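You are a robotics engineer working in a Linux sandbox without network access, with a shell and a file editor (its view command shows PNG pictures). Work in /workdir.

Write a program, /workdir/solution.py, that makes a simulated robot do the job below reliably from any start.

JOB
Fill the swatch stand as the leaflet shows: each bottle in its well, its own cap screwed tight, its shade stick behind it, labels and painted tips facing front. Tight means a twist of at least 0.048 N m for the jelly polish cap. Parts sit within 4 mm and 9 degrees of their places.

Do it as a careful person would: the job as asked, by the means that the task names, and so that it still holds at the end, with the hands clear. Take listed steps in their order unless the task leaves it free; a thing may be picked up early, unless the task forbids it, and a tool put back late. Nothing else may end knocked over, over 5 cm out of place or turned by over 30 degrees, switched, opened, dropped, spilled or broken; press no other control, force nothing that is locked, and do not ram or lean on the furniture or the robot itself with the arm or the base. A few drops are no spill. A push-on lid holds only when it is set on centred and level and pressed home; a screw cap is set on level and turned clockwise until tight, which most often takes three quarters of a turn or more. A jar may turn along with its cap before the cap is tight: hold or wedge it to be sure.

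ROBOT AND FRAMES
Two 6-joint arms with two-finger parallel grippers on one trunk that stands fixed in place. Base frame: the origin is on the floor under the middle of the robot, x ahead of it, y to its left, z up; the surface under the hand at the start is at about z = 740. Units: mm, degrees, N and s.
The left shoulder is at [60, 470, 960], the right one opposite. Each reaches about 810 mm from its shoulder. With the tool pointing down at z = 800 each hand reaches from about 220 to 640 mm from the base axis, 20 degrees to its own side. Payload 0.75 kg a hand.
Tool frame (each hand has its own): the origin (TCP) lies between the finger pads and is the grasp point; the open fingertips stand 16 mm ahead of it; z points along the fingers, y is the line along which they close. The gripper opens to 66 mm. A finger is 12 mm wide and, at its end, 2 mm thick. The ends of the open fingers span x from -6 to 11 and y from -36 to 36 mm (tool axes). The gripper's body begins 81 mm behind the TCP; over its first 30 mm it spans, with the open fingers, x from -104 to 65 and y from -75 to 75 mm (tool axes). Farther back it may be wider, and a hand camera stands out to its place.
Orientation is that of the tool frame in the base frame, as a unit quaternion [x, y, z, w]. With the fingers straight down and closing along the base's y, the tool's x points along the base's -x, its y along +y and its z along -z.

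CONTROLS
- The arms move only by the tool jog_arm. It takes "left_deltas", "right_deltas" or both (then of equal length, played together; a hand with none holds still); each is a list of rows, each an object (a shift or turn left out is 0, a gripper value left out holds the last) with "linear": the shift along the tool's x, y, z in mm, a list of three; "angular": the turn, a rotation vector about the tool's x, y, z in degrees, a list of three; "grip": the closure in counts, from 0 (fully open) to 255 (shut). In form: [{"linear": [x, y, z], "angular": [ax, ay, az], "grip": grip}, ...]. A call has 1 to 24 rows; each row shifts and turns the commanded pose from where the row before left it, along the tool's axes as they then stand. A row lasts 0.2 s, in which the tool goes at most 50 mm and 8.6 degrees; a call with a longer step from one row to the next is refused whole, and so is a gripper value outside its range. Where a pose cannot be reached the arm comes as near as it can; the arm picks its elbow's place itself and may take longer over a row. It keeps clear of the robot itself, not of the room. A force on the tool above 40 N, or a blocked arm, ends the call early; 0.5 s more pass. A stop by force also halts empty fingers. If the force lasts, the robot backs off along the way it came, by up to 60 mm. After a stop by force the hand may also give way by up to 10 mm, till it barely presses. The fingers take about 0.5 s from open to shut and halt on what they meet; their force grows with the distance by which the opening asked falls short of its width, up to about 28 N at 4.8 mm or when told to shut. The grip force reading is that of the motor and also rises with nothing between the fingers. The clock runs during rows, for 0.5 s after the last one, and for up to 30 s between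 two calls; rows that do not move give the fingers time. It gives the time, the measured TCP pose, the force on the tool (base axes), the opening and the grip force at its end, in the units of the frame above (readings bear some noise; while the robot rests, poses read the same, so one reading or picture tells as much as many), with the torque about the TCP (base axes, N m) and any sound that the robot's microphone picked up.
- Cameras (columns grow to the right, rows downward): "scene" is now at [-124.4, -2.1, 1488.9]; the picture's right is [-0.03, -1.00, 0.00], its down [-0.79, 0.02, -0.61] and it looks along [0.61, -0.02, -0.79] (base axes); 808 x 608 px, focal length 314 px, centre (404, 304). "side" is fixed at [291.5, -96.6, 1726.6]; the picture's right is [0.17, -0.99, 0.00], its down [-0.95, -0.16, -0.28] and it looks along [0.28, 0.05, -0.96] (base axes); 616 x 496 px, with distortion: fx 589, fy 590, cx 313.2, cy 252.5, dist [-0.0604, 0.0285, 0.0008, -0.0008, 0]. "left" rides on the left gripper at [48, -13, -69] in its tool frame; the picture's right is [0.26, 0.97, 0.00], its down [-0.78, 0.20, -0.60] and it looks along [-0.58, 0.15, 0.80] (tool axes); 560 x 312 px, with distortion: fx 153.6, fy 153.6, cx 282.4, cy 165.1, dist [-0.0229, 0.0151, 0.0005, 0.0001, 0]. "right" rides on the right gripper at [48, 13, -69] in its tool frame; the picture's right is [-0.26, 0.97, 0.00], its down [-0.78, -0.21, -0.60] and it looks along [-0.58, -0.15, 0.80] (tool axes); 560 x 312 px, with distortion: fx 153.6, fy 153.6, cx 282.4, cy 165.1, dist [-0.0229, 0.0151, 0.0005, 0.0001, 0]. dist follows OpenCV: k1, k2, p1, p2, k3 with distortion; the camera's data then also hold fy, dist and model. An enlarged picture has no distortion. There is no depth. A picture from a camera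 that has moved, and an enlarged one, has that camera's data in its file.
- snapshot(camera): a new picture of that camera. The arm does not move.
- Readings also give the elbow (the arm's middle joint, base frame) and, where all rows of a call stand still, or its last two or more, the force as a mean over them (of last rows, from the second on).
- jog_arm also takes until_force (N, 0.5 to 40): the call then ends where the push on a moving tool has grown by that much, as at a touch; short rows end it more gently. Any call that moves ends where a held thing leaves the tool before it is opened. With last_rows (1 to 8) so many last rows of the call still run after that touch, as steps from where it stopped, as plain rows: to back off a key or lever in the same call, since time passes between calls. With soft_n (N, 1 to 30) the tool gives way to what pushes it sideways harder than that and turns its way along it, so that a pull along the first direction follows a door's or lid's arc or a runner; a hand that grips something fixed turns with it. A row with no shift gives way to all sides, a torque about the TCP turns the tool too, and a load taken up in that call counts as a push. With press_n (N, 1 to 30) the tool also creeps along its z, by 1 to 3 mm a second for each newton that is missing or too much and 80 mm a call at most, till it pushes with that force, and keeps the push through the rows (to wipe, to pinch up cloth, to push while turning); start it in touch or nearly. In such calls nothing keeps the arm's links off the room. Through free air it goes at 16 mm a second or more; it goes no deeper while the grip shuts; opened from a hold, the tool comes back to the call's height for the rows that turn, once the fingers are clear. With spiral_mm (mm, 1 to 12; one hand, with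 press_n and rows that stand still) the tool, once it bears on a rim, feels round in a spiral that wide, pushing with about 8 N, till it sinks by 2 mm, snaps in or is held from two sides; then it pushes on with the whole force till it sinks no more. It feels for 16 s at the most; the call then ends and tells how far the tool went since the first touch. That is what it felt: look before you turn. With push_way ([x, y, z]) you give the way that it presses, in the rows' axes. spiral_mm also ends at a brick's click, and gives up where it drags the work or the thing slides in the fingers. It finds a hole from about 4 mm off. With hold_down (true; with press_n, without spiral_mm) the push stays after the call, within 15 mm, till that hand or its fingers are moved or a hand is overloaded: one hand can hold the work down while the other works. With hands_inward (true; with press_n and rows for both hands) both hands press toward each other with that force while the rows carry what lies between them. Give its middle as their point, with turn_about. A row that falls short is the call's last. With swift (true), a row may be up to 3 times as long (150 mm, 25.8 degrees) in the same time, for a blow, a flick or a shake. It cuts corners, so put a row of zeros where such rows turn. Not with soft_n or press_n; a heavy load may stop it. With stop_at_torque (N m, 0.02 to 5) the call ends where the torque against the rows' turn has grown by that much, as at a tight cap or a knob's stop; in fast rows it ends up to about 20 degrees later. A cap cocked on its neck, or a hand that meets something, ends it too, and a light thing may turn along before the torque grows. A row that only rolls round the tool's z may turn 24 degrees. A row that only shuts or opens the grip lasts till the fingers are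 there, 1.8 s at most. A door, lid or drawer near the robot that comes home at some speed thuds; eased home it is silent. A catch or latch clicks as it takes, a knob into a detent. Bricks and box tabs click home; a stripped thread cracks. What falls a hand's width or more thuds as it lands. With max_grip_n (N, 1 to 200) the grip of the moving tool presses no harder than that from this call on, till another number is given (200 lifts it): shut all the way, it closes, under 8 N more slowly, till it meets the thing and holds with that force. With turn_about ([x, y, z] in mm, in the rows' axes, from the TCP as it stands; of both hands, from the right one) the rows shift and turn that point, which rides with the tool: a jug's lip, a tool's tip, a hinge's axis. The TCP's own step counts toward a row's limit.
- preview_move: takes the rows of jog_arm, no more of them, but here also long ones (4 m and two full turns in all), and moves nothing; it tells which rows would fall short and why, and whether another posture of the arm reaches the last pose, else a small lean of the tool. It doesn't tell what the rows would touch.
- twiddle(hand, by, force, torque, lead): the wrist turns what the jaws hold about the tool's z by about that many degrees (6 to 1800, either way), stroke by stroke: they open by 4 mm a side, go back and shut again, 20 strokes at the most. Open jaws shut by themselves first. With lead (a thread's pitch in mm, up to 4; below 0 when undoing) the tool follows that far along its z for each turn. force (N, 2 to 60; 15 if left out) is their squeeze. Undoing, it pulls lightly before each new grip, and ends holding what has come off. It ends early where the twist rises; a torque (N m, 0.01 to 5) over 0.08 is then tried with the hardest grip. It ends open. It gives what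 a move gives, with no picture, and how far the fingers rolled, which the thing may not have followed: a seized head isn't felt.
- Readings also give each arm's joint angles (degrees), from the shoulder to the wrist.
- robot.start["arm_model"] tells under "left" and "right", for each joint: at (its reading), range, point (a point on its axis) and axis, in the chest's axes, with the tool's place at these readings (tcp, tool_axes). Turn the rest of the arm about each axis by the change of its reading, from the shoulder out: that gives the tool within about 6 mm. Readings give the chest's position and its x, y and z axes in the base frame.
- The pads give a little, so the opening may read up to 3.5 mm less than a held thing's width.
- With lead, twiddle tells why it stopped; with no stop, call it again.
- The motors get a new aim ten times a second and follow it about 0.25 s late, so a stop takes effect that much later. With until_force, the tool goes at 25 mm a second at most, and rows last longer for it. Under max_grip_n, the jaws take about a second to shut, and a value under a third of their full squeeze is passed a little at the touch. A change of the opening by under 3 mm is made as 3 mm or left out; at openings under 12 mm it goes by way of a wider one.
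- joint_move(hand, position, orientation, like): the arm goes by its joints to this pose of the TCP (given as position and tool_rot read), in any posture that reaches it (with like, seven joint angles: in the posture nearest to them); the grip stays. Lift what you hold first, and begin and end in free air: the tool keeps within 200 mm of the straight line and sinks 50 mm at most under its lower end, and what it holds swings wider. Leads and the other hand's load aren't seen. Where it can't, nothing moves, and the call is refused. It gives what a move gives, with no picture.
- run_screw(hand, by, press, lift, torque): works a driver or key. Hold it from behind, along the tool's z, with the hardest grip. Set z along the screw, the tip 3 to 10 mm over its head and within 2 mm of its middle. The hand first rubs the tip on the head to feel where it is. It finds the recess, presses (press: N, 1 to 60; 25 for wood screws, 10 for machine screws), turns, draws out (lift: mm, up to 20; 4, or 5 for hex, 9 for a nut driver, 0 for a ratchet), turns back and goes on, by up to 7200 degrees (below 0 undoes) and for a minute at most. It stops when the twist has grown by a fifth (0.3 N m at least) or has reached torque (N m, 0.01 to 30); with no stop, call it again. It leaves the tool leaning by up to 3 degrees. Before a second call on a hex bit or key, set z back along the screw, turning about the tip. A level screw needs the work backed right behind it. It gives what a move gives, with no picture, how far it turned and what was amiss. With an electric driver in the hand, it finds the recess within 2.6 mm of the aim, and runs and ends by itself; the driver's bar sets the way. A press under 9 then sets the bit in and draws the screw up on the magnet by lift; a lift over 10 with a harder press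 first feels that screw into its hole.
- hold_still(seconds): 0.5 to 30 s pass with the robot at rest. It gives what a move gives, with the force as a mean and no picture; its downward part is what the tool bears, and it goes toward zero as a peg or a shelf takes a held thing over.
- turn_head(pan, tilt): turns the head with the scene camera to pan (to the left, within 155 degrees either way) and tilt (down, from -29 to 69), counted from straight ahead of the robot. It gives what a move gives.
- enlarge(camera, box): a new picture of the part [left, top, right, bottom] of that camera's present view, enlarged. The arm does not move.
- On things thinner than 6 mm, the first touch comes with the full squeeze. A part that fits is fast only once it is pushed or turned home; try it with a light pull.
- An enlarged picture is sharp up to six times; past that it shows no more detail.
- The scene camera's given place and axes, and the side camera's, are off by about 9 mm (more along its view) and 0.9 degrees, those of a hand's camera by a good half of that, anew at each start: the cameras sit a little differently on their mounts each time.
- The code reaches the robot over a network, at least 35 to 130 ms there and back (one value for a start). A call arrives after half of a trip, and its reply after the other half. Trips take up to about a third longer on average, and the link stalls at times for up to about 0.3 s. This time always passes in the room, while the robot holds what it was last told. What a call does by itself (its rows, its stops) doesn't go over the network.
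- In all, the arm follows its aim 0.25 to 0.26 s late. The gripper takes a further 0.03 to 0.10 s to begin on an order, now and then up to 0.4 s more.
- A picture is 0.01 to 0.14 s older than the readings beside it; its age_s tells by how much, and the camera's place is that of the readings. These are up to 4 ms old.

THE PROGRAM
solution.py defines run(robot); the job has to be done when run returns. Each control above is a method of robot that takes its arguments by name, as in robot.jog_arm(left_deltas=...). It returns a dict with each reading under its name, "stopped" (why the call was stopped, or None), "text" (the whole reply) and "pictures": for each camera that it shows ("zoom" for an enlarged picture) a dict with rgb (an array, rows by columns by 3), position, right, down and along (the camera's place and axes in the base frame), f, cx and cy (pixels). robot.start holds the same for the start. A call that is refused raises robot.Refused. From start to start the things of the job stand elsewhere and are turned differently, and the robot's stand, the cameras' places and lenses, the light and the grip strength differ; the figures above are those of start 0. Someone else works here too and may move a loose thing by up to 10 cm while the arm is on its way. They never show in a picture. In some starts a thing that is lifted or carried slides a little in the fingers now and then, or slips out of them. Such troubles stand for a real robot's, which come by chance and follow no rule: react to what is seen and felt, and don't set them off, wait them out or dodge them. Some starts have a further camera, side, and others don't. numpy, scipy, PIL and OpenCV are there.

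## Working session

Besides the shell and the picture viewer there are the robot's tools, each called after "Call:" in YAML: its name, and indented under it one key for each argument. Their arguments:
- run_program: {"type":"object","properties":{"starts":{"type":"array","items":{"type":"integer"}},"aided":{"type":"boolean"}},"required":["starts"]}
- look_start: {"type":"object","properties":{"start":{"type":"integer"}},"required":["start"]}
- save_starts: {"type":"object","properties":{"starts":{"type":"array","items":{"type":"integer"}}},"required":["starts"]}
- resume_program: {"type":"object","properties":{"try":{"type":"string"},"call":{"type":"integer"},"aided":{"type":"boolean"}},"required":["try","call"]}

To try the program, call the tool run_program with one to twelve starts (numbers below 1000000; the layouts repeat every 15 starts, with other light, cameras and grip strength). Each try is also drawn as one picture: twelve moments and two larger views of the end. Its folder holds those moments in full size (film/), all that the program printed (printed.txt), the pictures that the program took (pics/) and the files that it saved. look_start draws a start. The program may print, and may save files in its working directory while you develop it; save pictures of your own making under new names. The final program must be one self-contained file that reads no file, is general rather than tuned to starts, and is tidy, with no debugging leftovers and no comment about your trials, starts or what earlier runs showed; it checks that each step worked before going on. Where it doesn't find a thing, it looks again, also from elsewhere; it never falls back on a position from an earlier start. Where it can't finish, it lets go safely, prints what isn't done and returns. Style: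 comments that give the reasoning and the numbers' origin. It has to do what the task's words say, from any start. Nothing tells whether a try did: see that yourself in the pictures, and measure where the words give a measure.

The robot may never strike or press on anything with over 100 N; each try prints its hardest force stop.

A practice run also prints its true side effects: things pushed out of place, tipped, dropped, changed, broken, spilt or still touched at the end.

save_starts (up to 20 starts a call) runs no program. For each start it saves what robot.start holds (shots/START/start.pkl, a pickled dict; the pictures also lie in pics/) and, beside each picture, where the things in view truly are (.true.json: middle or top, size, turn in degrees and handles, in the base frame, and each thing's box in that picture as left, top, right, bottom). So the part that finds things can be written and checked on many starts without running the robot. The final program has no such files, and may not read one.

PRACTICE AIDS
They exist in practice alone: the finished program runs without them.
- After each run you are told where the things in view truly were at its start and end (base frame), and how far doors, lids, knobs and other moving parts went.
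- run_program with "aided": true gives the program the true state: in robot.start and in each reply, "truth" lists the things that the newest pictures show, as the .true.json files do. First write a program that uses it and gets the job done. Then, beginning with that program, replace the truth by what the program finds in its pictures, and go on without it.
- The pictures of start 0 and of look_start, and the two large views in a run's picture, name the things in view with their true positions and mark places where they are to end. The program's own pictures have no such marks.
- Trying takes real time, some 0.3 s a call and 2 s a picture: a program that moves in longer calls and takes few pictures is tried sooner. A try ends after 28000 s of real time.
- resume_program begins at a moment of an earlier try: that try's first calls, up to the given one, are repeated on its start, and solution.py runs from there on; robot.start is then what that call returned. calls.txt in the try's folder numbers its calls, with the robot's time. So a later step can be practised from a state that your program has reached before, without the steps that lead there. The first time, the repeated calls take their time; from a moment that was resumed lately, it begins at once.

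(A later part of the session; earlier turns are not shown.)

```bash
cd /workdir; cat src/e_world.py src/f_plan.py
```

```text
# --------------------------------------------------------------------------------------
# What the robot knows of the table, and how it looks at it
# --------------------------------------------------------------------------------------
FLIP = pose(turn(180 * Z))
FOUND, GOOD, SURE = 0.35, 0.65, 0.8     # merits (0 to 1) with which a thing counts as found, and so on
CLOSE = 230         # the focal length at which a hand's camera shows a whole part and the stand
INK = 0.15          # strokes at least this deep are print
CREEP = spread(0.2, 0.15)       # how far a part may move from one look to the next
# Doubts of a part's place in the hand, in the tool's axes: just taken, and after a slide. The pads
# leave it freest to turn about the line along which they close.
TAKEN, SLID = ((1.5, 3, 1.5), (0.8, 1, 0.8)), ((3, 7, 3), (3, 0.7, 3))


class World:
    def __init__(self, robot):
        self.belief = Belief()
        self.arms = [Arm(robot, self.belief, name) for name in ('left', 'right')]
        self.head = Body(self.belief)
        self.eye = Camera(robot, 'scene', self.head, HERE)
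        self.kit = kit = Kit(self.belief)
        bottles = [Bottle(kit, shade) for shade in range(6)]
        self.parts = (bottles + [Cap(kit, shade, bottles[shade]) for shade in range(6)]
                      + [Stick(kit, shade) for shade in range(6)])
        self.clutter = []

    def obstacles(self, *without):
        """(solid, pose) of the blocks and of the parts that are not in a hand."""
        bodies = self.kit.blocks + [part for part in self.parts if part.at_rest]
        return [shape for body in bodies if body not in without for shape in body.shapes]

    def fences(self):
        """(solid, pose) of what else the hands have to keep off."""
        return [(solid, HERE) for solid in self.clutter + [LEAFLET]] + [(PLATFORM, self.arms[0].base.pose)]

    def screens(self, view, *without):
        """(solid, pose) of all that may be in a view's way."""
        screens = self.obstacles(*without)
        for arm in self.arms:
            screens += finger_shapes(arm.tool, arm.hand.opening, FINGER_ENDS, FINGER_ROOTS)
            if arm.camera is not view.camera:
                screens += [(solid, arm.tool) for solid in PALM]
            if arm.load and arm.load not in without:
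                screens += arm.load.shapes
        return screens

    # ---- learning from a view
    def fit(self, view, body):
        """Lay a body's outline onto a view's edges, and correct the belief by that. Gives the
        share of the outline that was found."""
        belief, frame, eye = self.belief, body.pose, view.pose
        before, pivot = belief.save(), apply(frame, body.middle)
        rates = body.rates(pivot) - view.camera.rates(pivot)
        doubt = rates @ belief.doubt @ rates.T + spread(0.002, 0.005)
        gain = belief.doubt @ rates.T @ np.linalg.inv(doubt)

        def take_in(twist):
            for _ in range(2):      # the second time for what is not linear
                seen = eye @ inverse(view.pose) @ body.pose
                belief.correct(gain @ twist_between(seen, motion(twist, pivot) @ frame, body.middle))

        def marks_at(twist):
            take_in(twist)
            screens = self.screens(view, *[body] * (body in self.parts))
            marks = moved(eye @ inverse(view.pose), body.marks(view, screens))
            belief.restore(before)
            return marks

        twist, doubt_after, share = align(view, marks_at, pivot, doubt)
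        take_in(twist)
        belief.doubt -= gain @ (doubt - doubt_after) @ gain.T
        return share

    def choose(self, trials, least=FOUND):
        """Go through trials, each of which changes the belief and yields a merit, till one is sure.
        The best one's belief is kept and its merit given; none below least counts."""
        before = self.belief.save()
        best, kept = 0.0, before
        for merit in trials:
            if merit > max(best, least):
                best, kept = merit, self.belief.save()
            self.belief.restore(before)
            if best >= SURE:
                break
        self.belief.restore(kept)
        return best

    def locate(self, view):
        """Learn from the blocks' outlines where the camera is and where they are. The block that
        shows most goes first. Gives the share found of each block that is in view."""
        def trials(block):
            block.loosen(sliding(0.02, 0.1) * (block is not self.kit.mat))
            yield self.fit(view, block)
            block.loosen(sliding(1.5, 5))       # it was shoved, or the camera is far off
            view.camera.bearer.loosen(spread(0.6, 3))
            yield 0.85 * self.fit(view, block)

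        screens = self.screens(view)
        counts = {block: len(block.marks(view, screens)) for block in self.kit.loose}
        return {block: self.choose(trials(block), 0.45)
                for block in sorted(counts, key=counts.get, reverse=True) if counts[block] >= 15}

    def hand_view(self, arm, part=None):
        """Look with a hand's camera, at a part and what is below it if one is given."""
        if part:
            corners = np.vstack([apply(frame, solid.corners) for solid, frame in part.shapes])
            view = arm.camera.look(CLOSE, np.vstack([corners + 8 * Z, corners - 20 * Z]))
        else:
            view = arm.camera.look()
        self.locate(view)
        return view

    # ---- the kit
    def find_kit(self):
        """Find the kit anywhere on the table before the robot, and set the frame by it."""
        view = self.eye.look(600)
        told = camera_pose(view.picture)
        self.head.move_to(self.belief, shift((-550, 0, TABLE_Z - 740)) @ told)      # the table is at about 740
        marks = visible_marks(view, [block.solids[0] for block in self.kit.loose], HERE, [])
        self.head.move_to(self.belief, inverse(sweep(view, marks, 0 * Z, 210)) @ self.head.pose)
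        self.head.loosen(spread(0.7, 8))        # the camera's told pose is off by about that
        self.head.loosen(sliding(1, 4), 0 * Z)
        for block in self.kit.loose[1:]:
            block.loosen(sliding(0.3, 1))
        shares = self.locate(view)
        if min(shares.get(block, 0) for block in self.kit.loose[:2]) < 0.5:
            raise Trouble('the kit is not in sight')
        kit = told @ inverse(view.pose)
        for arm in self.arms:
            arm.base.move_to(self.belief, inverse(pose(turn(yaw_of(kit) * Z), kit[:3, 3])))     # the kit is level
            arm.base.loosen(spread((0.2, 0.2, 1), 15), 0 * Z)
        bare = view.project(grid(range(-200, -110, 10), range(-200, 200, 10), [TABLE_Z]))[0]
        self.eye.grey = np.median(view.sample(bare), 0)

    def find_blocks(self, view):
        """See that the blocks are where they were, and search round any that is not."""
        def trials(block):
            marks = visible_marks(view, block.solids + block.patches, block.pose, [])
            block.move_to(block.bearer, sweep(view, marks, apply(block.pose, block.middle), 110) @ block.pose)
            block.loosen(sliding(1.5, 3))
            yield self.fit(view, block)

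        for block, share in self.locate(view).items():
            if share < 0.5:
                self.choose(trials(block), GOOD)

    def find_clutter(self, view):
        """Fence in the big coloured things beside the kit. On the side that faces the camera,
        which is the kit's side, their outline in the picture is their outline on the table."""
        ground = view.on_level(view.pixels, TABLE_Z)
        beside = (abs(ground[..., 1]) > 312) | (ground[..., 0] < MAT_FRONT - 2)
        near = (abs(ground[..., 1]) < 560) & (ground[..., 0] > -260) & (ground[..., 0] < 150)
        coloured = ((view.colours[1] != 0) & beside & near).astype(np.uint8)
        coloured = cv2.morphologyEx(coloured, cv2.MORPH_OPEN, np.ones((17, 17)))    # 27 mm: no part
        count, labels = cv2.connectedComponents(coloured)
        self.clutter = []
        for label in range(1, count):
            outline = cv2.convexHull(ground[labels == label][:, :2].astype(np.float32))
            outline = cv2.approxPolyDP(outline, 2, True)[:, 0]
            self.clutter.append(Solid([(x, y, z) for x, y in outline for z in (TABLE_Z, 60)], spacing=6))

    def calibrate_camera(self, arm):
        """Find the camera's true place on the hand from the fingers' outlines at three openings,
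        and the table's colour. The hand must be over the bare table."""
        def trials():
            arm.camera.loosen(spread(1.0, (4, 4, 8), arm.camera.pose[:3, :3]))
            shares = []
            for width in (66, 40, 20):
                arm.open_to(width)
                view = arm.camera.look(340, apply(arm.tool, [5 * Z]))
                shares.append(self.fit(view, arm.hand))
                if width == 66:
                    grey = np.percentile(view.picture['rgb'].reshape(-1, 3), 75, axis=0)
            arm.camera.grey = grey
            arm.camera.scale_doubt(0)
            yield min(shares)

        return self.choose(trials(), GOOD)

    # ---- judging a part's pose
    def ink(self, part, view, frame):
        """How deep the strokes are where a part's number should be (0 to 1); None if out of sight."""
        points, eye = apply(frame, part.printed[0]), view.pose[:3, 3]
        if (unit(eye - points[0]) @ frame[:3, :3] @ part.printed[1] < 0.3 or not view.shows(points).all()
                or hidden(eye, points, self.screens(view, part)).mean() > 0.3):
            return None
        values = view.sample(view.project(points)[0]).mean(1)
        picture = values.reshape(len(np.unique(part.printed[0][:, 1])), -1)
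        paper = cv2.morphologyEx(picture, cv2.MORPH_CLOSE, np.ones((7, 7)))
        return float(np.percentile(1 - picture / np.maximum(paper, 1), 85))

    def read_label(self, part, view):
        """A bottle has the same outline from behind: turn its pose round if the label says so."""
        if isinstance(part, Bottle) and not part.is_at(part.goal):
            front, back = self.ink(part, view, part.pose), self.ink(part, view, part.pose @ FLIP)
            if front is not None and front < INK or back is not None and back > INK:
                part.lay(part.pose @ FLIP, 0.3)

    def paint(self, part, view, strict=False):
        """Where a view has a part's colour. The navy stand has the hue of Ice, but less chroma."""
        chroma, shades = view.colours
        mask = shades == part.shade
        if strict and part.shade == 2:
            mask &= (chroma > 24) | ~view.cover(self.kit.stand.shapes)
        return mask.astype(np.float32)

    def rims(self, part, view, frame, screens):
        """Pixels 1.3 mm inside and outside of the outline of a part's painted solids."""
        marks = visible_marks(view, part.solids[-2:], frame, screens, True)
        pixels, normals = view.normals(marks)
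        offsets = normals * 1.3 * view.focal / view.project(marks[:, :1])[1]
        return pixels - offsets, pixels + offsets

    def likeness(self, part, view, mask, frame):
        """How far (0 to 1) a view has a part's colour and number where a pose has them."""
        inside = self.rims(part, view, frame, self.screens(view, part))[0]
        if len(inside) < 20 or not view.shows(apply(frame, part.painted), 20):
            return 0.0
        painted = view.sample(inside, view.cover([(solid, frame) for solid in part.stickers]).astype(np.float32)) < 0.1
        likeness = view.sample(inside, mask) @ painted / max(painted.sum(), 15)
        if isinstance(part, Stick) or (isinstance(part, Cap) and not part.shade):
            inks = [ink for turned in (HERE, FLIP) if (ink := self.ink(part, view, frame @ turned)) is not None]
            likeness *= 0.4 if inks and max(inks) < INK else 1
        return likeness

    def merit(self, part, view, mask):
        """Fit a part at rest to a view, and tell how sure it then is that it's there."""
        share = self.fit(view, part)
        self.read_label(part, view)
        if not any(map(part.is_at, part.seat_poses)) and gap(part.shapes, self.obstacles(part), 0) < -3:
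            return 0.0
        # Grey is everywhere, so for a white part the outline counts twice.
        return share ** (1 if part.shade else 2) * self.likeness(part, view, mask, part.pose)

    # ---- searching for parts
    def unlike_surroundings(self, part, view, scale):
        """How far (0 to 1) each pixel stands out from the bare table, mat or block that it is on."""
        grey, result = view.image.mean(2), np.zeros(view.image.shape[:2], np.float32)
        taken = view.cover(self.screens(view, part, *self.kit.blocks) + [(solid, HERE) for solid in self.clutter])
        taken |= view.on_level(view.pixels, TABLE_Z)[..., 0] > LEAFLET.corners[:, 0].min()
        for block in self.kit.blocks[::-1]:
            region = view.cover(block.shapes) | (block is self.kit.table)
            bare = cv2.erode((region & ~taken).astype(np.float32), np.ones((int(5 * scale),) * 2))
            usual, share = (cv2.blur(image, (int(70 * scale),) * 2) for image in (grey * bare, bare))
            usual /= share + 1e-6
            # On a dark top white is lighter; on a light one its shaded side is darker.
            result += bare * (np.where(usual > 110, abs(grey - usual), grey - usual) / 20).clip(0, 1)
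            taken |= region
        return result

    def guesses(self, part, view, mask, rests):
        """The likeliest poses of a part in these rests, under the blobs of its colour that no other
        part explains."""
        scale = view.focal / np.linalg.norm(view.pose[:3, 3] - view.on_level(view.size / 2, MAT_Z))
        mask = mask * ~view.cover([shape for other in self.parts for shape in other.shapes
                                   if other is not part and other.shade == part.shade])
        if not part.shade:
            mask = mask * self.unlike_surroundings(part, view, scale)
        blobs = cv2.GaussianBlur(mask, (0, 0), 5 * scale) - cv2.blur(mask, (int(60 * scale),) * 2)
        peaks = np.argwhere((blobs > 0.15) & (blobs == cv2.dilate(blobs, np.ones((int(14 * scale),) * 2))))
        nudges = grid(range(-8, 9, 2), range(-8, 9, 2), [0])[:, None, :2] * scale
        fences, guesses = self.clutter + [LEAFLET], []
        for pixel, rest, block in product(peaks[np.argsort(-blobs[tuple(peaks.T)])][:10, ::-1],
                                          rests, self.kit.blocks[:4]):
            height = apply(part.resting(rest, part.painted, Z, block.top), part.painted)[2]
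            over = view.on_level(pixel, height)
            if self.kit.block_under(over) is not block or min(fence.distance(over) for fence in fences) < -5:
                continue
            tried = []
            for yaw in range(0, 180 if rest[2, 2] > 0.9 else 360, 15):
                frame = part.resting(turn(yaw * Z) @ rest, part.painted, over, block.top)
                inside, outside = self.rims(part, view, frame, [])
                if len(inside) >= 25:
                    fits = (view.sample(inside + nudges, mask) - view.sample(outside + nudges, mask)).mean(1)
                    nudge = view.on_level(pixel + nudges[fits.argmax(), 0], height) - over
                    tried.append((fits.max(), shift(nudge) @ frame))
            guesses += sorted(tried, key=lambda guess: -guess[0])[:3]
        return [frame for fit, frame in sorted(guesses, key=lambda guess: -guess[0])[:12] if fit > 0.15]

    def track(self, part, view):
        """Trials of a part at rest where it last was."""
        mask = self.paint(part, view)
        part.loosen(CREEP)
        yield self.merit(part, view, mask)
        part.lay(part.pose, 1.6)
        yield 0.9 * self.merit(part, view, mask)

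    def search(self, part, views, rests):
        """Trials of a part where it last was and in its free seats or, given rests, anywhere."""
        for view in views:
            mask = self.paint(part, view, True)
            if rests:
                guesses = self.guesses(part, view, mask, rests)
            else:
                if part.bearer and view.shows(apply(part.pose, part.painted), 20):
                    yield from self.track(part, view)
                guesses = [seat for seat in part.seat_poses if not any(other.is_at(seat) for other in self.parts)]
            for guess in guesses:
                if self.likeness(part, view, mask, guess) > FOUND:
                    part.lay(guess)
                    yield self.merit(part, view, mask)

    def find(self, parts, views):
        """Find parts in views, trying the likelier things first. White comes last, since it is
        told from its surroundings only once the rest is known. A part that was seen from near by
        to be in its place needs less to be believed there."""
        merits = {}
        for part in sorted(parts, key=lambda part: not part.shade):
            placed = part.is_at(part.goal)
            merits[part] = self.choose(self.search(part, views, None), FOUND / (2 if placed else 1))
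            if not merits[part]:
                part.move_to(None)
            elif placed and part.is_at(part.goal):
                merits[part] += 1
        for rests in (slice(1), slice(1), slice(1, None)):      # twice, since parts hide each other
            for part in [part for part, merit in merits.items() if merit < GOOD]:
                least = max(1.25 * merits[part], FOUND)
                merits[part] = self.choose(self.search(part, views, part.rests[rests]), least) or merits[part]
        return merits

    def survey(self):
        """Find the blocks and all loose parts with the head's camera; the arms must be parked.
        What is not on the mat or near it is looked for all round it."""
        view = self.eye.look(600)
        self.find_blocks(view)
        self.find_clutter(view)
        views, wanted = [], [part for part in self.parts if part.at_rest or not part.bearer]
        for places in (grid([20], (220, 0, -240), [0]), grid((-170, 20), (420, 150, -150, -420), [0])):
            for place in places:
                views.append(self.eye.look(1600, [place]))
                self.locate(views[-1])
            self.find(wanted, views)
            wanted = [part for part in wanted if not part.bearer]
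            if not wanted:
                break

    # ---- following a part from near by
    def watch(self, part, arm, anew=False):
        """Look at a part at rest with a hand's camera, and correct its place. Looked at anew, it
        may turn out to lie otherwise or elsewhere."""
        view = self.hand_view(arm, part)
        if not (self.find([part], [view])[part] if anew else self.choose(self.track(part, view))):
            raise Trouble(f'{part.name} is not where it was thought to be')
        return view

    def watch_load(self, arm):
        """Look at what a hand holds, and correct its place in the hand. Earlier looks count on,
        since they may have shown what is now hidden, unless a slide fits clearly better."""
        def trials():
            slid = spread(*SLID, arm.tool[:3, :3])
            for doubt, weight in ((CREEP, 1), (slid, 0.9), (9 * slid, 0.82)):
                part.loosen(doubt, apply(arm.tool, PINCH))
                yield weight * self.fit(view, part)

        part = arm.load
        view = self.hand_view(arm, part)
        if not self.choose(trials()):
            raise Trouble(f'{part.name} does not show in the {arm.name} hand')
        return view


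# --------------------------------------------------------------------------------------
# Planning: which arm takes a part, how, and where it is handed on
# --------------------------------------------------------------------------------------
SLACK = 13          # how much wider than a part the fingers open
LEG = 4             # the cost of one more carry
HAND_CORNERS = np.vstack([apply(frame, solid.corners) for solid, frame in hand_shapes(HERE, 30)])


def penalty(value, good, least):
    """A cost that grows as a value falls from good to least, and has no end below that."""
    return np.where(value < least, np.inf, 3 * (np.maximum(good - value, 0) / (good - least)) ** 2)


def strain(arm, tools, least=0):
    """The cost of tool poses for an arm. The straighter its elbow, the less evenly it moves."""
    return penalty(arm.reserve(tools), 16, least) + penalty(arm.joints_for(tools)[..., 2], 70, 14) * 1.5


def next_step(world, part):
    """The first step of the cheapest way to bring a part to its goal: the arm, the part's pose,
    the grasp, and whether that pose is the goal.

    Neither arm reaches all wells, and a turned part can't go in as it is taken, so a way may lead
    over stages. A step costs the more the nearer the arm comes to its joints' limits and the hand
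    to other things; the latter is slow to work out, so that is done only along the way that
    looks best.
    """
    arms, mat = world.arms, world.kit.mat.pose
    holder = next((arm for arm in arms if arm.load is part), None)
    places = [(part.goal, 0)] + [(mat @ place, cost) for place, cost in part.stages(arms[0].base.pose[1, 3])]
    grasps = list(part.grasps)
    if holder:
        grasps.append(Grasp(inverse(part.place), holder.hand.opening, np.inf, part.final_grip))
    else:
        places.append((part.pose, np.inf))
    frames = np.array([place for place, _ in places])[:, None] @ np.array(part.spins)
    tools = frames[:, :, None] @ np.array([grasp.tool for grasp in grasps])
    place_costs, grasp_costs = np.array([cost for _, cost in places]), np.array([grasp.cost for grasp in grasps])
    costs = np.array([strain(arm, tools) for arm in arms])          # arm, place, spin, grasp
    if holder:      # the grip as it has come out may go a little beyond the joints' reserve
        costs[..., -1] = [strain(arm, tools[:, :, -1], -2) for arm in arms]
    costs[:, (tools[..., 2, :3] @ HAND_CORNERS.T).min(-1) + tools[..., 2, 3] < TABLE_Z] = np.inf
    costs[:, 0, :, [not grasp.final for grasp in grasps]] = np.inf
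    others, checked = world.obstacles(part) + world.fences(), {}

    def crowding(place, spin, grasp):
        room = gap(hand_shapes(tools[place, spin, grasp], grasps[grasp].width + SLACK), others)
        if place and place_costs[place] < np.inf:       # a stage has to be free of all but table and mat
            room = min(room, gap([(solid, frames[place, spin]) for solid in part.solids], others[2:]) - 3)
        return penalty(room, 10, -1 if holder and grasp == len(grasps) - 1 else 0)

    while True:
        least, values = costs.min(2), np.r_[0, np.full(len(places) - 1, np.inf)]
        for _ in range(3):
            setting = least + (values + place_costs)[:, None]
            taking = least + (setting.min(1) + grasp_costs + LEG)[:, None]
            values[1:] = taking.min((0, 2))[1:]
        steps, place = [], len(places) - 1
        while place and len(steps) < 8:
            if holder and not steps:
                arm, grasp = arms.index(holder), len(grasps) - 1
            else:
                arm, grasp = np.unravel_index(taking[:, place].argmin(), taking[:, place].shape)
                steps.append((arm, place, grasp))
            place = setting[arm, :, grasp].argmin()
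            steps.append((arm, place, grasp))
            if setting[arm, place, grasp] == np.inf or least[steps[0]] == np.inf:
                raise Trouble(f'there is no way to bring {part.name} to its place')
        steps = [(arm, (place, costs[arm, place, :, grasp].argmin(), grasp)) for arm, place, grasp in steps]
        fresh = {step for _, step in steps} - checked.keys()
        if not fresh:
            arm, (place, spin, grasp) = steps[0]
            return arms[arm], frames[place, spin], grasps[grasp], place == 0
        for step in fresh:
            checked[step] = crowding(*step)
            costs[(slice(None), *step)] += checked[step]
```

```bash
cd /workdir; cat src/g_work.py
```

```text
# --------------------------------------------------------------------------------------
# The work
# --------------------------------------------------------------------------------------
CARRYING_GRIP = 24
# The pads slip on a cap at about 0.0075 N m for each newton of grip, so this grip tightens it to
# some twice what is asked, and to no more. A cap is taken as tight at half as much again as the
# 0.048 N m asked, which covers the noise of the reading.
TURNING_GRIP, TIGHT = 16, 0.072
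# Where to aim, in tolerances, when a part misses its hole.
SEEKING = np.array([(0, 0), (0, 0), (-2, 0), (2, 0), (0, 0), (0, 1.5), (0, -1.5), (-4, 0), (4, 0)])


def backed(tool, distance):
    """A tool pose drawn back and up by about that far."""
    return shift(distance * unit(1.5 * Z - tool[:3, 2])) @ tool


class Job:
    def __init__(self, robot):
        self.robot, self.world = robot, World(robot)
        self.arms, self.kit, self.finished = self.world.arms, self.world.kit, set()

    # ---- getting about
    def room(self, arm, tool):
        """The gap between a hand with its load and all else."""
        movers = hand_shapes(tool, arm.hand.opening)
        if arm.load:
            movers += [(solid, tool @ arm.load.place) for solid in arm.load.solids]
        return gap(movers, self.world.obstacles() + self.world.fences())

    def travel(self, arm, end):
        """Swing to a tool pose, rising on the way as far as is needed to clear everything."""
        def raised(joints, height):
            tool = arm.tool_at(joints)
            tool = above(tool, max(height - tool[2, 3], 0))
            back = unit((apply(arm.base.pose, shoulder_of(arm.side)) - tool[:3, 3]) * (1, 1, 0))
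            pulled = [arm.joints_for(shift(pull * back) @ tool) for pull in range(0, 60, 10)]
            return next((j for j in pulled if j[2] > min(joints[2], 35) - 1), pulled[-1]).clip(LOWEST, HIGHEST)

        def shortfall(stops):
            """How far the way falls short of a gap that widens to 18 mm away from its ends."""
            tools = [arm.tool_at(a + share * (b - a)) for a, b in zip([arm.joints] + stops, stops)
                     for share in np.linspace(0, 1, 2 + int(abs(b - a).max() / 3))]
            ends = [(tool[:3, 3], self.room(arm, tool)) for tool in (tools[0], tools[-1])]
            return max(min(18, *(room + 0.2 * np.linalg.norm(tool[:3, 3] - point) for point, room in ends))
                       - self.room(arm, tool) for tool in tools)

        end, best = arm.joints_for(end).clip(LOWEST, HIGHEST), (np.inf, None)
        for height in (None, 80, 110, 140, 180, 220):
            stops = [end]
            if height:
                stops = [raised(joints, height) for joints in (arm.joints, end)
                         if arm.tool_at(joints)[2, 3] < height] + stops
            best = min(best, (shortfall(stops), stops), key=lambda way: way[0])
            if best[0] < 1.5:
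                break
        arm.swing(*best[1])

    def park(self, but=None):
        """Take the arms aside, out of each other's way and of the head's view."""
        for arm in self.arms:
            if arm is not but and abs(arm.joints - arm.parked).max() > 8:
                self.travel(arm, arm.tool_at(arm.parked))

    def look_round(self):
        self.park()
        self.world.survey()

    def begin(self):
        """Find everything, and learn from a few postures over the kit how the arms misread."""
        for arm in self.arms:
            arm.swing(arm.parked)
        self.robot.turn_head(pan=0, tilt=48)
        self.world.find_kit()
        self.world.survey()
        for arm in self.arms:
            for y in (250, 150, 330):
                self.travel(arm, arm.base.pose @ hand_pose((310, arm.side * y, 875), 0, -15))
                if self.world.calibrate_camera(arm):
                    break
            for x, y, z, yaw, tilt in ((-70, 110, 140, 0, 10), (-40, 70, 110, 0, 35),
                                       (-60, 130, 100, -35, 25), (-40, 220, 110, 10, 20)):
                self.travel(arm, hand_pose((x, arm.side * y, z), arm.side * yaw, tilt))
                self.world.hand_view(arm)
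            self.park()

    # ---- taking and putting
    def take(self, part):
        """Take a part and lift it clear; or return at once if a closer look changes the plan."""
        arm, frame, grasp, _ = next_step(self.world, part)
        planned, tool = part.pose, inverse(part.pose) @ frame @ grasp.tool
        self.park(but=arm)
        arm.open_to(grasp.width + SLACK)
        self.travel(arm, backed(part.pose @ tool, 48))
        self.world.watch(part, arm, True)
        if np.linalg.norm(twist_between(planned, part.pose, part.middle) * (0.6, 0.6, 0.6, 1, 1, 1)) > 12:
            return
        arm.settle(backed(part.pose @ tool, 42), tolerance=6)
        for distance in (20, 7, 0):
            arm.line(backed(part.pose @ tool, distance))
            if distance != 7:
                self.world.watch(part, arm)
        arm.settle(part.pose @ tool, tolerance=1.3)
        arm.shut(CARRYING_GRIP)
        if not grasp.width - 4 < arm.hand.opening < grasp.width + 2.5:
            raise Trouble(f'the fingers shut to {arm.hand.opening:.0f} mm on {part.name}, not to {grasp.width:.0f}')
        self.disturb(part.bearer)
        part.move_to(arm.hand, part.pose)
        part.loosen(spread(*TAKEN, arm.tool[:3, :3]), apply(arm.tool, PINCH))
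        part.final_grip = grasp.final
        self.finished.discard(part)
        arm.line(above(arm.tool, part.lift), 4)
        self.world.watch_load(arm)

    def disturb(self, block):
        """A block that has been pushed on may have slid."""
        if block in self.kit.loose[1:]:
            block.loosen(sliding(0.25, 0.8))

    def release(self, arm, frame):
        arm.load.lay(frame)
        arm.open_to(arm.hand.opening + SLACK)

    def lower(self, arm, frame, stride=3.0, free=True):
        """Bring the load to a pose. Where it meets something, each mm too far presses with 0.7 N."""
        arm.line(frame @ inverse(arm.load.place), stride, free)

    def enter(self, arm, spin, point, mouth):
        """Lead a point of the load into the mouth of its goal. The last stretch is made by the
        shoulder alone, whose arc is known however it jerks; waist and wrist line that arc up."""
        def over(aside, height):
            goal = part.goal @ spin
            return shift(np.r_[aside, mouth + height - apply(goal, point)[2]]) @ goal

        def offset(aside=(0, 0)):
            return apply(part.pose, point) - apply(over(aside, 0), point)

        def rates():
            return arm.own_rates(apply(part.pose, point))[3:, arm.FINE]

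        def go_to(height):
            arm.nudge([0, (height - offset()[2]) / rates()[2, 1], 0])

        def line_up(aside):
            """Whether the arc is, or could be, brought through the mouth."""
            for _ in range(10):
                arc = rates()[:, 1] / rates()[2, 1]
                miss = (offset(aside) - arc * offset()[2])[:2]
                if np.linalg.norm(miss / part.tolerance) < 1:
                    return True
                if offset()[2] < 1.5:
                    go_to(7)
                else:
                    arm.nudge(np.linalg.solve(rates(), -offset(aside)) * (1, 0, 1))
            return False

        part = arm.load
        for aside in SEEKING * part.tolerance:
            for height in (14, 7):
                if offset()[2] > height + 5 or np.linalg.norm(twist_between(part.pose, over(aside, 0))[:3]) > 2.5:
                    self.lower(arm, over(aside, height), 4)
                    self.world.watch_load(arm)
            line_up(aside)
            self.world.watch_load(arm)
            line_up(aside)
            touches = 0
            for _ in range(6):
                go_to(-3.5)
                touches += offset()[2] < 1.2
                if offset()[2] < -2.5 or touches == 2:
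                    break
            self.disturb(self.kit.stand)
            self.world.watch_load(arm)
            if offset()[2] < -2:
                return
            go_to(7)
        raise Trouble(f'{part.name} does not go in')

    def insert(self, arm, spin):
        """Lead the load into its goal, mouth by mouth, and press it down."""
        part = arm.load
        for point, mouth in part.entries:
            self.enter(arm, spin, point, mouth)
        for height in (8, -1, -4):
            rest = part.pose[2, 3] - part.goal[2, 3]
            if rest > max(height + 4, 2.5):
                self.lower(arm, above(part.goal @ spin, height), 2.5, height > 0)
        if part.pose[2, 3] > part.goal[2, 3] + 6:
            raise Trouble(f'{part.name} does not go all the way down')

    def put(self, part):
        """Carry a held part to its goal or to a stage, let go, and see that it stays there."""
        arm, target, _, final = next_step(self.world, part)
        spin = inverse(part.goal) @ target
        self.travel(arm, above(target, part.lift + 8 if final else 20) @ inverse(part.place))
        view = self.world.watch_load(arm)
        if final:
            if isinstance(part, Cap):
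                self.world.choose(self.world.track(part.bottle, view))
            self.insert(arm, spin)
            self.release(arm, part.goal)
            part.loosen(spread(0, (0, 0, 2)))
        else:
            for height in (10, 4):
                self.lower(arm, above(target, height))
                self.world.watch_load(arm)
            arm.settle(above(target, 4) @ inverse(part.place), apply(part.place, part.middle), 2.5)
            self.lower(arm, above(target, -2), 2.5, False)
            self.release(arm, part.pose)
        arm.line(backed(arm.tool, 22))
        self.world.watch(part, arm)
        arm.line(backed(arm.tool, 26), 10)
        if part.is_at(part.goal) and part.pose[2, 3] < part.goal[2, 3] + 3 and not isinstance(part, Cap):
            self.finished.add(part)

    def set_down(self, arm):
        """Leave a load that can't be brought to its place on the bare table."""
        part, spot = arm.load, apply(arm.base.pose, (350, arm.side * 150, 0))
        place = part.resting(part.pose[:3, :3], part.middle, spot, TABLE_Z)
        self.travel(arm, above(place, 25) @ inverse(part.place))
        self.lower(arm, place)
        self.release(arm, place)
        arm.line(backed(arm.tool, 45))

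    # ---- screwing
    def plan_strokes(self, cap):
        """The arm, the grasp and the first and last yaw of the best stroke of up to 120 degrees. A
        long one saves time, but one that strains the arm would drag the stand about."""
        others, best = self.world.obstacles(cap, cap.bottle) + self.world.fences(), (-np.inf,)
        yaws = np.arange(150, -151, -10)
        for arm, tilt in product(self.arms, (20, 28, 36, 44, 52)):
            grasp = grasp_of(21, 0, tilt)
            tools = [pose(turn(yaw * Z), cap.goal[:3, 3]) @ grasp for yaw in yaws]
            costs = [cost if cost < 5 and gap(hand_shapes(tool, 16.4 + SLACK), others, 8) > 5 else np.inf
                     for tool, cost in zip(tools, strain(arm, np.array(tools)))]
            for first, steps in product(range(len(yaws) - 4), range(4, 13)):
                run = costs[first:first + steps + 1]
                merit = 10 * len(run) - tilt / 2 - 30 * max(run) - abs(yaws[first] - 5 * len(run)) / 20
                if merit > best[0]:
                    best = merit, arm, grasp, yaws[first], yaws[first + len(run) - 1]
        if len(best) == 1:
            raise Trouble(f'there is no room to turn {cap.name}')
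        return best[1:]

    def twist(self, arm):
        """The torque with which a hand turns clockwise about the vertical. It is read about the
        tool's own axis, since only that joint has little friction."""
        torques = []
        for _ in range(3):
            arm.read(self.robot.hold_still(seconds=0.5))
            torques.append(arm.torque)
        return np.mean(torques, 0) @ arm.reading[:3, 2] / arm.reading[2, 2]

    def tighten(self, cap):
        """Turn a cap stroke by stroke till the fingers slip on it twice with enough torque.
        The well holds the bottle."""
        def tool(yaw, offset=0):
            return pose(turn(yaw * Z), cap.goal[:3, 3] + offset) @ grasp

        def stroke(start, end, push=None):
            arm.follow([arm.joints_for(tool(start + share * (end - start), 0 if push is None else share * push))
                        for share in eased(3 + int(abs(end - start) / 9))], push is None)

        def grip(yaw, force):
            arm.settle(tool(yaw), tolerance=1.2)
            arm.shut(force)
            if not 13 < arm.hand.opening < 18:
                raise Trouble(f'the fingers missed {cap.name}')

        def let_go():
            arm.open_to(16.4 + SLACK)
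            self.disturb(self.kit.stand)
            cap.lay(cap.goal)
            bottle.lay(bottle.goal)
            bottle.loosen(sliding(8, 0))

        def bottle_yaw():
            """Look, with the fingers open round the cap."""
            self.world.choose(self.world.track(bottle, self.world.watch(cap, arm)))
            return yaw_of(inverse(bottle.goal) @ bottle.pose)

        bottle = cap.bottle
        arm, grasp, first, last = self.plan_strokes(cap)
        self.park(but=arm)
        arm.open_to(16.4 + SLACK)
        self.travel(arm, tool(first, 30 * Z))
        bottle_yaw()
        arm.settle(tool(first, 26 * Z), tolerance=3)
        arm.line(tool(first))
        firm = 0
        for turned in range(first - last, 1500, first - last):      # the thread has about a turn and a half
            bottle_yaw()
            grip(first, TURNING_GRIP if turned < 900 else 28)
            # Aiming lower follows the thread. Aiming at where the stand first stood keeps it there.
            stroke(first, last, np.r_[(WELLS[cap.shade] - bottle.goal[:3, 3])[:2].clip(-2, 2), -1.5])
            firm = firm + 1 if turned > 200 and self.twist(arm) > TIGHT else 0
            if firm == 2:
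                break
            let_go()
            stroke(last, first)
        else:
            raise Trouble(f'{cap.name} does not get tight')
        # The bottle has been turned to the end of its play in the well: turn it back to the middle.
        yaw, askew = last, -8
        for tries_left in (3, 2, 1, 0):
            stroke(yaw, yaw - askew, 0 * Z)
            let_go()
            yaw, askew = yaw - askew, bottle_yaw()
            if abs(askew) < 3.5 or not tries_left:
                break
            grip(yaw, TURNING_GRIP)
        arm.line(above(arm.tool, 30))
        if abs(askew) > 7:
            raise Trouble(f'{bottle.name} does not face front')
        self.finished.add(cap)

    # ---- the whole
    def done(self, part):
        return part.is_at(part.goal) and part in self.finished

    def hunt(self, part):
        """Look from above, with the hands' cameras, for a part that the head can't see."""
        for arm in self.arms:
            self.park(but=arm)
            for x, y in product((-30, -150), (330, 200, 70)):
                self.travel(arm, hand_pose((x, arm.base.pose[1, 3] + arm.side * y, 150), 0, 0))
                self.world.find([part], [self.world.hand_view(arm)])
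                if part.bearer:
                    return
        raise Trouble(f'{part.name} is not in sight')

    def recover(self):
        """After a mishap: let go of nothing that is truly held, get clear, and look afresh."""
        for arm in self.arms:
            arm.jog([{}])
            if arm.load and arm.hand.opening < 5:
                arm.load.move_to(None)
            if not arm.load:
                arm.open_to(min(arm.hand.opening + SLACK, 36))
            if arm.tool[2, 3] < 130:
                arm.line(above(arm.tool, 40), 4)
        self.look_round()

    def advance(self, part):
        """Do the next step that a part needs."""
        if not part.bearer:
            self.hunt(part)
        elif not part.at_rest:
            self.put(part)
        elif isinstance(part, Cap) and part.is_at(part.goal):
            self.tighten(part)
        else:
            self.take(part)

    def finish(self, part):
        """Bring a part to its place, and after a mishap try again from how things then are."""
        mishaps, upset = 0, False
        for _ in range(24):
            try:
                if upset:
                    self.recover()
                upset = False
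                if self.done(part) or mishaps > 4 or isinstance(part, Cap) and not self.done(part.bottle):
                    break
                self.advance(part)
            except Trouble as trouble:
                print(f'Trying again, since {trouble}.')
                mishaps, upset = mishaps + 1, True
                if mishaps in (2, 4):       # the grip may be to blame
                    part.final_grip = False
                if mishaps > 6:
                    raise
        for arm in self.arms:
            if arm.load:
                self.set_down(arm)

    def work(self):
        self.begin()
        for _ in range(2):
            for part in self.world.parts:
                self.finish(part)
            self.look_round()
            if all(map(self.done, self.world.parts)):
                break


def run(robot):
    job = Job(robot)
    try:
        job.work()
    except (Trouble, robot.Refused) as trouble:
        print(f'Stopped, since {trouble}.')
    left = [part.name for part in job.world.parts if not job.done(part)]
    print('Not done: ' + ', '.join(left) if left else 'The stand is filled and the caps are tight.')
```

```bash
cd /workdir; cat dev/devlib.py dev/lib.py dev/mon.py dev/p3.py dev/fake.py dev/p1.py; ls runs | tail -30
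```

```text
# ---------------- development aids ----------------
import pickle,time,traceback,functools,os
np.set_printoptions(precision=1,suppress=True,linewidth=200)
LOG=open('out.txt','w'); NPIC=[0]; T0=time.time(); R=[None]; FITS=[]; JOB=[None]
LIMIT=dict(troubles=6,real=5400)
NUDGES=[]
class Abort(BaseException): pass
def P(*a):
    if NUDGES: print('   nudge',*NUDGES,file=LOG); NUDGES.clear()
    print(*[('%.2f'%x if isinstance(x,(float,np.floating)) else x) for x in a],file=LOG,flush=True)
_print=print
def print(*a,**k):
    if 'file' in k: return _print(*a,**k)
    P('PRINT',*a)
    if str(a[0]).startswith('Trying'):
        LIMIT['troubles']-=1
        if LIMIT['troubles']<0: raise Abort
    else: _print(*a,**k)
def draw(im,view,pts,col):
    for u in view.project(pts)[0]:
        if np.all(abs(u)<5000): cv2.circle(im,tuple(np.round(u*16).astype(int)),8,col,-1,cv2.LINE_AA,4)
def lean(T): return np.r_[T[:3,3],T[:2,2]/RAD,yaw_of(T)] if T[2,2]>.9 else np.r_[T[:3,3],T[:3,2]*100,T[2,0]*100]
def save(w,view,tag,parts=(),kit=True):
    im=(255*(view.image.clip(0,255)/255)**.7).astype(np.uint8)
    if kit:
        sc=w.screens(view)
        for b in w.kit.loose: draw(im,view,b.marks(view,sc)[::2,0],(255,255,0))
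    for p in parts:
        if p.bearer: draw(im,view,p.marks(view,w.screens(view,p))[:,0],(255,0,0) if p.shade==5 else (0,255,0))
    if view.camera is not w.eye: im=np.ascontiguousarray(im[::-1,::-1])
    cv2.putText(im,f'{NPIC[0]} {tag}',(4,16),0,.5,(255,0,0),2)
    cv2.imwrite(f'v{NPIC[0]:03d}.jpg',im[...,::-1],[cv2.IMWRITE_JPEG_QUALITY,93])
    pickle.dump(dict(picture=view.picture,camera=view.camera.name,tag=tag,state=getattr(view,'before',None) or state(w),truth=R[0].truth),open(f'v{NPIC[0]:03d}.pkl','wb'))
    NPIC[0]+=1; return NPIC[0]-1
class Proxy:
    def __init__(s,robot,calls=0): s._r=robot; s.calls=calls; s.start=robot.start; s.Refused=robot.Refused; s.truth=None; s.clock=0; s.pics=0
    def __getattr__(s,k):
        def f(**kw):
            if time.time()-T0>LIMIT['real'] or os.path.exists('/workdir/STOP'): raise Abort
            r=getattr(s._r,k)(**kw); s.calls+=1; s.pics+=k in('enlarge','snapshot')
            if r.get('truth') and k in('enlarge','snapshot'): s.truth=r['truth']
            if 'left_position' in r: s.last=r
            s.clock=r.get('clock',s.clock)
            snd=[l for l in r.get('text','').split('\n') if 'sound' in l or 'heard' in l or 'short' in l]
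            if r.get('stopped') or snd: P('   !!',s.calls,k,r.get('stopped'),snd)
            return r
        return f
def things(t):
    if isinstance(t,dict): t=t.get('things',None) or [x for v in t.values() if isinstance(v,(list,dict)) for x in things(v)]
    return t or []
def true_thing(p):
    c=[t for t in things(R[0].truth) if p.name.split()[0] in t['name']]
    if not c or not p.bearer: return None,None
    m=apply(p.pose,{'b':20,'c':4.3,'s':50}[p.name[0]]*Z)+ORIGIN
    t=min(c,key=lambda t:np.linalg.norm(np.array(t['centre'])-m)); return t,np.array(t['centre'])-m
def truth_of(w,p):
    t,e=true_thing(p)
    return 'TRUE-est %s y%s t%s'%(e,t.get('yaw'),t.get('tilt')) if t else ''
try: K=int(os.getcwd().split('start')[-1].split('_')[0])
except Exception: K=0
ORIGIN=np.array([583.5 if K%15 in(3,12,13,14) else 533.5,-98 if K%15==11 else -48,772])
def state(w):
    B=w.belief.bodies; idx=lambda b:None if b is None else -1 if b is w.belief else B.index(b)
    return dict(calls=R[0].calls,doubt=w.belief.doubt.copy(),bodies=[(idx(b.bearer),b.place) for b in B],
        extra=[{k:v for k,v in b.__dict__.items() if k in('joints','ways','surplus','aim','reading','opening','grey','final_grip','torque','mode')} for b in B],
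        clutter=[c.corners for c in w.clutter],tight=[B.index(c) for c in JOB[0].finished] if JOB[0] else [])
def put_state(w,d):
    B=w.belief.bodies; w.clutter=[Solid(c,spacing=6) for c in d['clutter']]
    for b,x in zip(B,d['extra']): b.__dict__.update(x)
    w.belief.restore((d['doubt'],[(None if i is None else w.belief if i<0 else B[i],p) for i,p in d['bodies']]))
    if JOB[0]: JOB[0].finished={B[i] for i in d['tight']}
def wrap(cls,name):
    def deco(f):
        g=getattr(cls,name); setattr(cls,name,lambda *a,**k:f(g,*a,**k))
    return deco
@wrap(Job,'__init__')
def _(g,j,*a): g(j,*a); JOB[0]=j
@wrap(World,'fit')
def _(g,w,*a):
    r=g(w,*a); FITS.append('%.2f'%r); return r
@wrap(World,'locate')
def _(g,w,v):
    v.before=state(w); v.shares=g(w,v); return v.shares
def shares(w,v): return ''.join('%d'%min(9,v.shares[b]*10) if b in v.shares else '.' for b in w.kit.loose)
@wrap(World,'hand_view')
def _(g,w,arm,*a):
    T=arm.tool; v=g(w,arm,*a); w.lastview=v; v.twist=twist_between(T,arm.tool); FITS.clear()
    if not a: P('  cal',save(w,v,'cal'),shares(w,v),v.twist,'bias',arm.place,'base',lean(inverse(arm.base.pose)),'stand',lean(w.kit.stand.pose)[[0,1,5]])
    return v
def seen(g,w,p,tag,*a):
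    T=p.pose
    try: return g(w,*a)
    finally:
        v=w.lastview; P('  %s'%tag,save(w,v,tag+' '+p.name,[p]),'#%d'%R[0].calls,'kit %s %.1f'%(shares(w,v),np.linalg.norm(v.twist[3:])),'/'.join(FITS),*(('d',twist_between(T,p.pose),'at',lean(p.pose),truth_of(w,p)) if p.bearer else ()))
@wrap(World,'watch')
def _(g,w,p,*a): return seen(g,w,p,'see',p,*a)
@wrap(World,'watch_load')
def _(g,w,arm): return seen(g,w,arm.load,'held',arm)
@wrap(World,'find')
def _(g,w,parts,views):
    m=g(w,parts,views)
    if views[0].camera is not w.eye: return m
    P('FIND','#%d'%R[0].calls,[save(w,v,'scene',w.parts) for v in views if not hasattr(v,'saved') and not setattr(v,'saved',1)],' '.join('%s%s:%s'%(p.name[0],p.shade+1,'-' if not p.bearer else '%.0f'%(10*m[p]-.5)+('' if any(p.is_at(s) for s in p.seat_poses) else str(lean(p.pose).round().astype(int)))) for p in parts),'blocks',*[lean(b.pose)[[0,1,5]] for b in w.kit.loose]); return m
@wrap(World,'calibrate_camera')
def _(g,w,arm):
    T=arm.camera.place; r=g(w,arm); P('mount',arm.name,r,twist_between(T,arm.camera.place)); return r
_next=next_step
def next_step(w,p,*a):
    t=time.process_time(); r=_next(w,p,*a); arm,T,g,fin=r; tool=T@g[0]
    P(' plan',arm.name,'tilt %.0f'%(math.acos(-tool[2,2])/RAD),'res %.0f elbow %.0f'%(arm.reserve(tool),arm.joints_for(tool)[2]),lean(T).round(),'final' if fin else '','cpu %.1f'%(time.process_time()-t)); return r
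def checkpoint(j):
    pickle.dump(dict(state(j.world),pics={c:{**x,'rgb':x['rgb'][:,:,:1]*0} for c,x in R[0].start['pictures'].items()},start={k:v for k,v in R[0].start.items() if k.startswith(('left','right'))}),open(f'ck{R[0].calls}.pkl','wb'))
def step(name):
    @wrap(Job,name)
    def _(g,j,*a,**k):
        checkpoint(j)
        P(name.upper(),*[x.name for x in a if isinstance(x,Part)],k or '','#%d clock %.0f real %.0f cpu %.0f'%(R[0].calls,R[0].clock,time.time()-T0,time.process_time()),'stand',lean(j.kit.stand.pose)[[0,1,5]]); return g(j,*a,**k)
for n in('take','put','tighten','recover','look_round','hunt','set_down'): step(n)
@wrap(Job,'lower')
def _(g,j,arm,T,stride=3.,free=True):
    g(j,arm,T,stride,free); P('  press' if not free else '  lower',twist_between(T,arm.load.pose),'at',arm.load.pose[:3,3])
NUDGES=[]
@wrap(Job,'enter')
def _(g,j,arm,spin,point,mouth):
    j.entry=point,mouth; n=R[0].calls
    try: return g(j,arm,spin,point,mouth)
    finally: P('  ENTERED' ,R[0].calls-n)
@wrap(Arm,'nudge')
def _(g,arm,steps):
    g(arm,steps); p=arm.load; point,mouth=JOB[0].entry; o=apply(p.pose,point)-np.r_[apply(p.goal,point)[:2],mouth]
    r=arm.own_rates(apply(p.pose,point))[3:,1]; m=o-r/r[2]*o[2]
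    NUDGES.append('%s(%.1f %.1f %.0f)'%('v' if steps[1]>0 else '^' if steps[1]<0 else '',m[0],m[1],o[2]))
@wrap(Job,'twist')
def _(g,j,arm):
    r=g(j,arm); P('  twist %.3f'%r,'#%d'%R[0].calls,arm.hand.opening,R[0].last[arm.name+'_grip_force'],apply(arm.tool,PINCH)); return r
@wrap(Job,'plan_strokes')
def _(g,j,cap):
    r=g(j,cap); P(' strokes',r[0].name,'tilt %.0f'%(math.acos(-r[1][2,2])/RAD),r[2],r[3]); return r
@wrap(Arm,'shut')
def _(g,arm,f):
    g(arm,f)
    if f!=TURNING_GRIP: P('  shut',arm.hand.opening,R[0].last[arm.name+'_grip_force'])
_run=run
def run(robot):
    R[0]=Proxy(robot)
    if RESUME:
        d=pickle.load(open('/workdir/runs/'+RESUME,'rb')); robot.start['pictures']=d['pics']; R[0].calls=d['calls']
        @wrap(Job,'begin')
        def _(g,j): put_state(j.world,d)
    try: _run(R[0])
    except Abort: P('ABORT'); _print('ABORT')
    except Exception: P(traceback.format_exc()); _print('CRASH')
    P('END #%d clock %.0f real %.0f cpu %.0f pics %d'%(R[0].calls,R[0].clock,time.time()-T0,time.process_time(),R[0].pics))
import glob,pickle,sys,time,os
for _f in sorted(glob.glob('/workdir/src/[a-y]_*.py')): exec(compile(open(_f).read(),_f,'exec'))
from viz import *
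np.set_printoptions(precision=2,suppress=True,linewidth=200)
def draw(im,view,marks,col=(0,255,0),sc=1):
    for u in view.project(marks[:,0] if marks.ndim==3 else marks)[0]:
        if np.all(abs(u)<5000): cv2.circle(im,tuple(np.round(((u+.5)*sc-.5)*16).astype(int)),10,col,-1,cv2.LINE_AA,4)
    return im
def rgb(v,g=.7): return gamma(v.image,g)
def lean(T): return np.r_[T[:3,3],T[:2,2]/RAD,yaw_of(T)] if T[2,2]>.9 else np.r_[T[:3,3],T[:3,2]*100,T[2,0]*100]
def origin(k): return np.array([583.5 if k%15 in(3,12,13,14) else 533.5,-98 if k%15==11 else -48,772])
class Rb0:
    start=pickle.load(open('/workdir/shots/0/start.pkl','rb'))
def put_state(w,d):
    B=w.belief.bodies; w.clutter=[Solid(c,spacing=6) for c in d['clutter']]
    for b,x in zip(B,d['extra']): b.__dict__.update(x)
    w.belief.restore((d['doubt'],[(None if i is None else w.belief if i<0 else B[i],p) for i,p in d['bodies']]))
def rundir(r): return sorted(glob.glob('/workdir/runs/'+r+'*'))[-1]
def load(r,n,w=None):
    d=pickle.load(open('%s/v%03d.pkl'%(rundir(r),n),'rb')); w=w or World(Rb0); put_state(w,d['state'])
    v=View(d['picture'],{'scene':w.eye,'left':w.arms[0].camera,'right':w.arms[1].camera}[d['camera']]); v.d=d; return w,v
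def loadck(r,n):
    w=World(Rb0); put_state(w,pickle.load(open('%s/ck%d.pkl'%(rundir(r),n),'rb'))); return w
import sys,glob,cv2
from viz import *
d=sorted(glob.glob('/workdir/runs/'+sys.argv[1]+'*'))[-1]; ids=[]
for a in sys.argv[2].split(','):
    ids+=list(range(int(a.split('-')[0]),int(a.split('-')[1])+1)) if '-' in a else [int(a)]
ims=[cv2.imread(f'{d}/v{i:03d}.jpg') for i in ids]; ims=[i[...,::-1] for i in ims if i is not None]
H=min(i.shape[0] for i in ims); ims=[cv2.resize(i,None,fx=H/i.shape[0],fy=H/i.shape[0],interpolation=cv2.INTER_AREA) for i in ims]
montage(ims,int(sys.argv[3]) if len(sys.argv)>3 else 3,'a.png',float(sys.argv[4]) if len(sys.argv)>4 else 1)
from lib import *
w=loadck('021_start101',50); p=w.parts[12]; a=w.arms[1]
print(inverse(p.place)[:3,3],turn_of(inverse(p.place)),a.hand.opening,p.final_grip)
t=p.goal@inverse(p.place); print(a.joints_for(t),a.reserve(t),gap(hand_shapes(t,23),w.obstacles(p)+w.fences()))
try: print(next_step(w,p))
except Trouble as e: print(e)
# kinematic dry run with faked vision: catches crashes and bad ways
from p1 import *
import traceback
k=int(sys.argv[1]); st=pickle.load(open('made%d.pkl'%k,'rb'))
class Rb:
    Refused=KeyError
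    def __init__(s):
        s.start=pickle.load(open('../shots/0/start.pkl','rb')); s.r=dict(s.start); s.t=0; s.n=0
        s.T={h:pose(Rotation.from_quat(s.r[h+'_tool_rot']).as_matrix(),s.r[h+'_position']) for h in('left','right')}
    def jog_arm(s,**k):
        for h in s.T:
            for row in k.get(h+'_deltas',[]):
                s.T[h]=s.T[h]@pose(turn(row.get('angular',[0,0,0])),row.get('linear',[0,0,0])); s.t+=.2
                if 'grip' in row: s.r[h+'_gripper_width']=66*(1-row['grip']/255) if row['grip']<255 else s.r[h+'_gripper_width']-13.5; s.t+=1
            s.r[h+'_position']=s.T[h][:3,3]; s.r[h+'_tool_rot']=Rotation.from_matrix(s.T[h][:3,:3]).as_quat(); s.r[h+'_wrist_torque']=[0,0,.1]
        s.t+=.6; s.n+=1; s.r['stopped']=None; return dict(s.r)
    def hold_still(s,seconds): return s.jog_arm()
    def turn_head(s,**k): pass
rb=Rb(); Arm.LAGS_UP=Arm.LAGS_DOWN=Arm.SHOULDER_SAG=np.zeros(6)
def fk(w):
    put_state(w,st)
    for a in w.arms: a.base.move_to(w.belief,shift(-origin(k))); a.read(rb.r)
def pic(*a): rb.t+=2
World.find_kit=fk; World.survey=pic; World.calibrate_camera=lambda *a:True; World.hand_view=World.watch=World.watch_load=pic; World.track=lambda *a:iter(())
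for n in('take','put','tighten'):
    def f(j,p,g=getattr(Job,n),n=n,**k):
        t=time.time(); c=rb.t; g(j,p,**k); print(n[:2]+p.name[0]+str(p.shade+1),'%.0f/%.0f'%(time.time()-t,rb.t-c),end='; ')
    setattr(Job,n,f)
sw=Arm.swing
def swing(a,*st):
    L=sys._getframe(1).f_locals
    if 'best' in L and L['best'][0]>1.5: print('\nSHORT %.1f'%L['best'][0],a.name,a.tool[:3,3].round(),a.tool_at(st[-1])[:3,3].round())
    sw(a,*st)
Arm.swing=swing
ps=Job.plan_strokes
def f(j,c): r=ps(j,c); print('[',r[0].name,'%.0f'%(math.acos(-r[1][2,2])/RAD),*r[2:],end=']'); return r
Job.plan_strokes=f
run(rb); print(rb.t,rb.n)
from lib import *
def made(k):
    w=World(Rb0); put_state(w,pickle.load(open('made%d.pkl'%k,'rb')))
    for a in w.arms: a.base.move_to(w.belief,shift(-origin(k)))
    return w
KS=[100,101,102,103,104,105,106,109,110,111,112,113]
if __name__=='__main__':
  for k in KS if len(sys.argv)<2 else map(int,sys.argv[1:]):
    w=made(k); out=[]; t0=time.time()
    for p in w.parts:
        s=p.name[0]+p.name.split()[1][1]+':'
        try:
          for leg in range(4):
            arm,T,g,fin=next_step(w,p); tool=T@g[0]
            p.move_to(arm.hand,arm.tool@inverse(g[0])); p.final_grip=g[3]; arm.hand.opening=g[1]
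            _,Q,g2,fin=next_step(w,p); p.lay(p.goal if fin else Q); tool2=Q@g2[0]
            tilt=lambda t:math.acos(-t[2,2])/RAD
            s+=' %s%.0f(%.0f,%.0f)'%(arm.name[0].upper(),tilt(tool),arm.joints_for(tool)[2],arm.joints_for(tool2)[2])
            if fin: break
            s+='@%.0f,%.0f'%(*Q[:2,3],)
        except Trouble as e: s+=" FAIL"+("h" if not p.at_rest else ""); p.lay(p.goal)
        out.append(s)
    print(k,k%15,'%.0fs'%(time.time()-t0),' | '.join(out))
015_start100
015_start101
015_start102
015_start103
015_start104
015_start105
015_start106
015_start109
015_start110
015_start111
015_start112
015_start113
016_start120
016_start123
016_start128
016_start131
017_start120
017_start131
018_start120
018_start131
019_start131
020_start131
021_start100
021_start101
021_start102
021_start104
022_start100
022_start101
022_start102
023_start100
```

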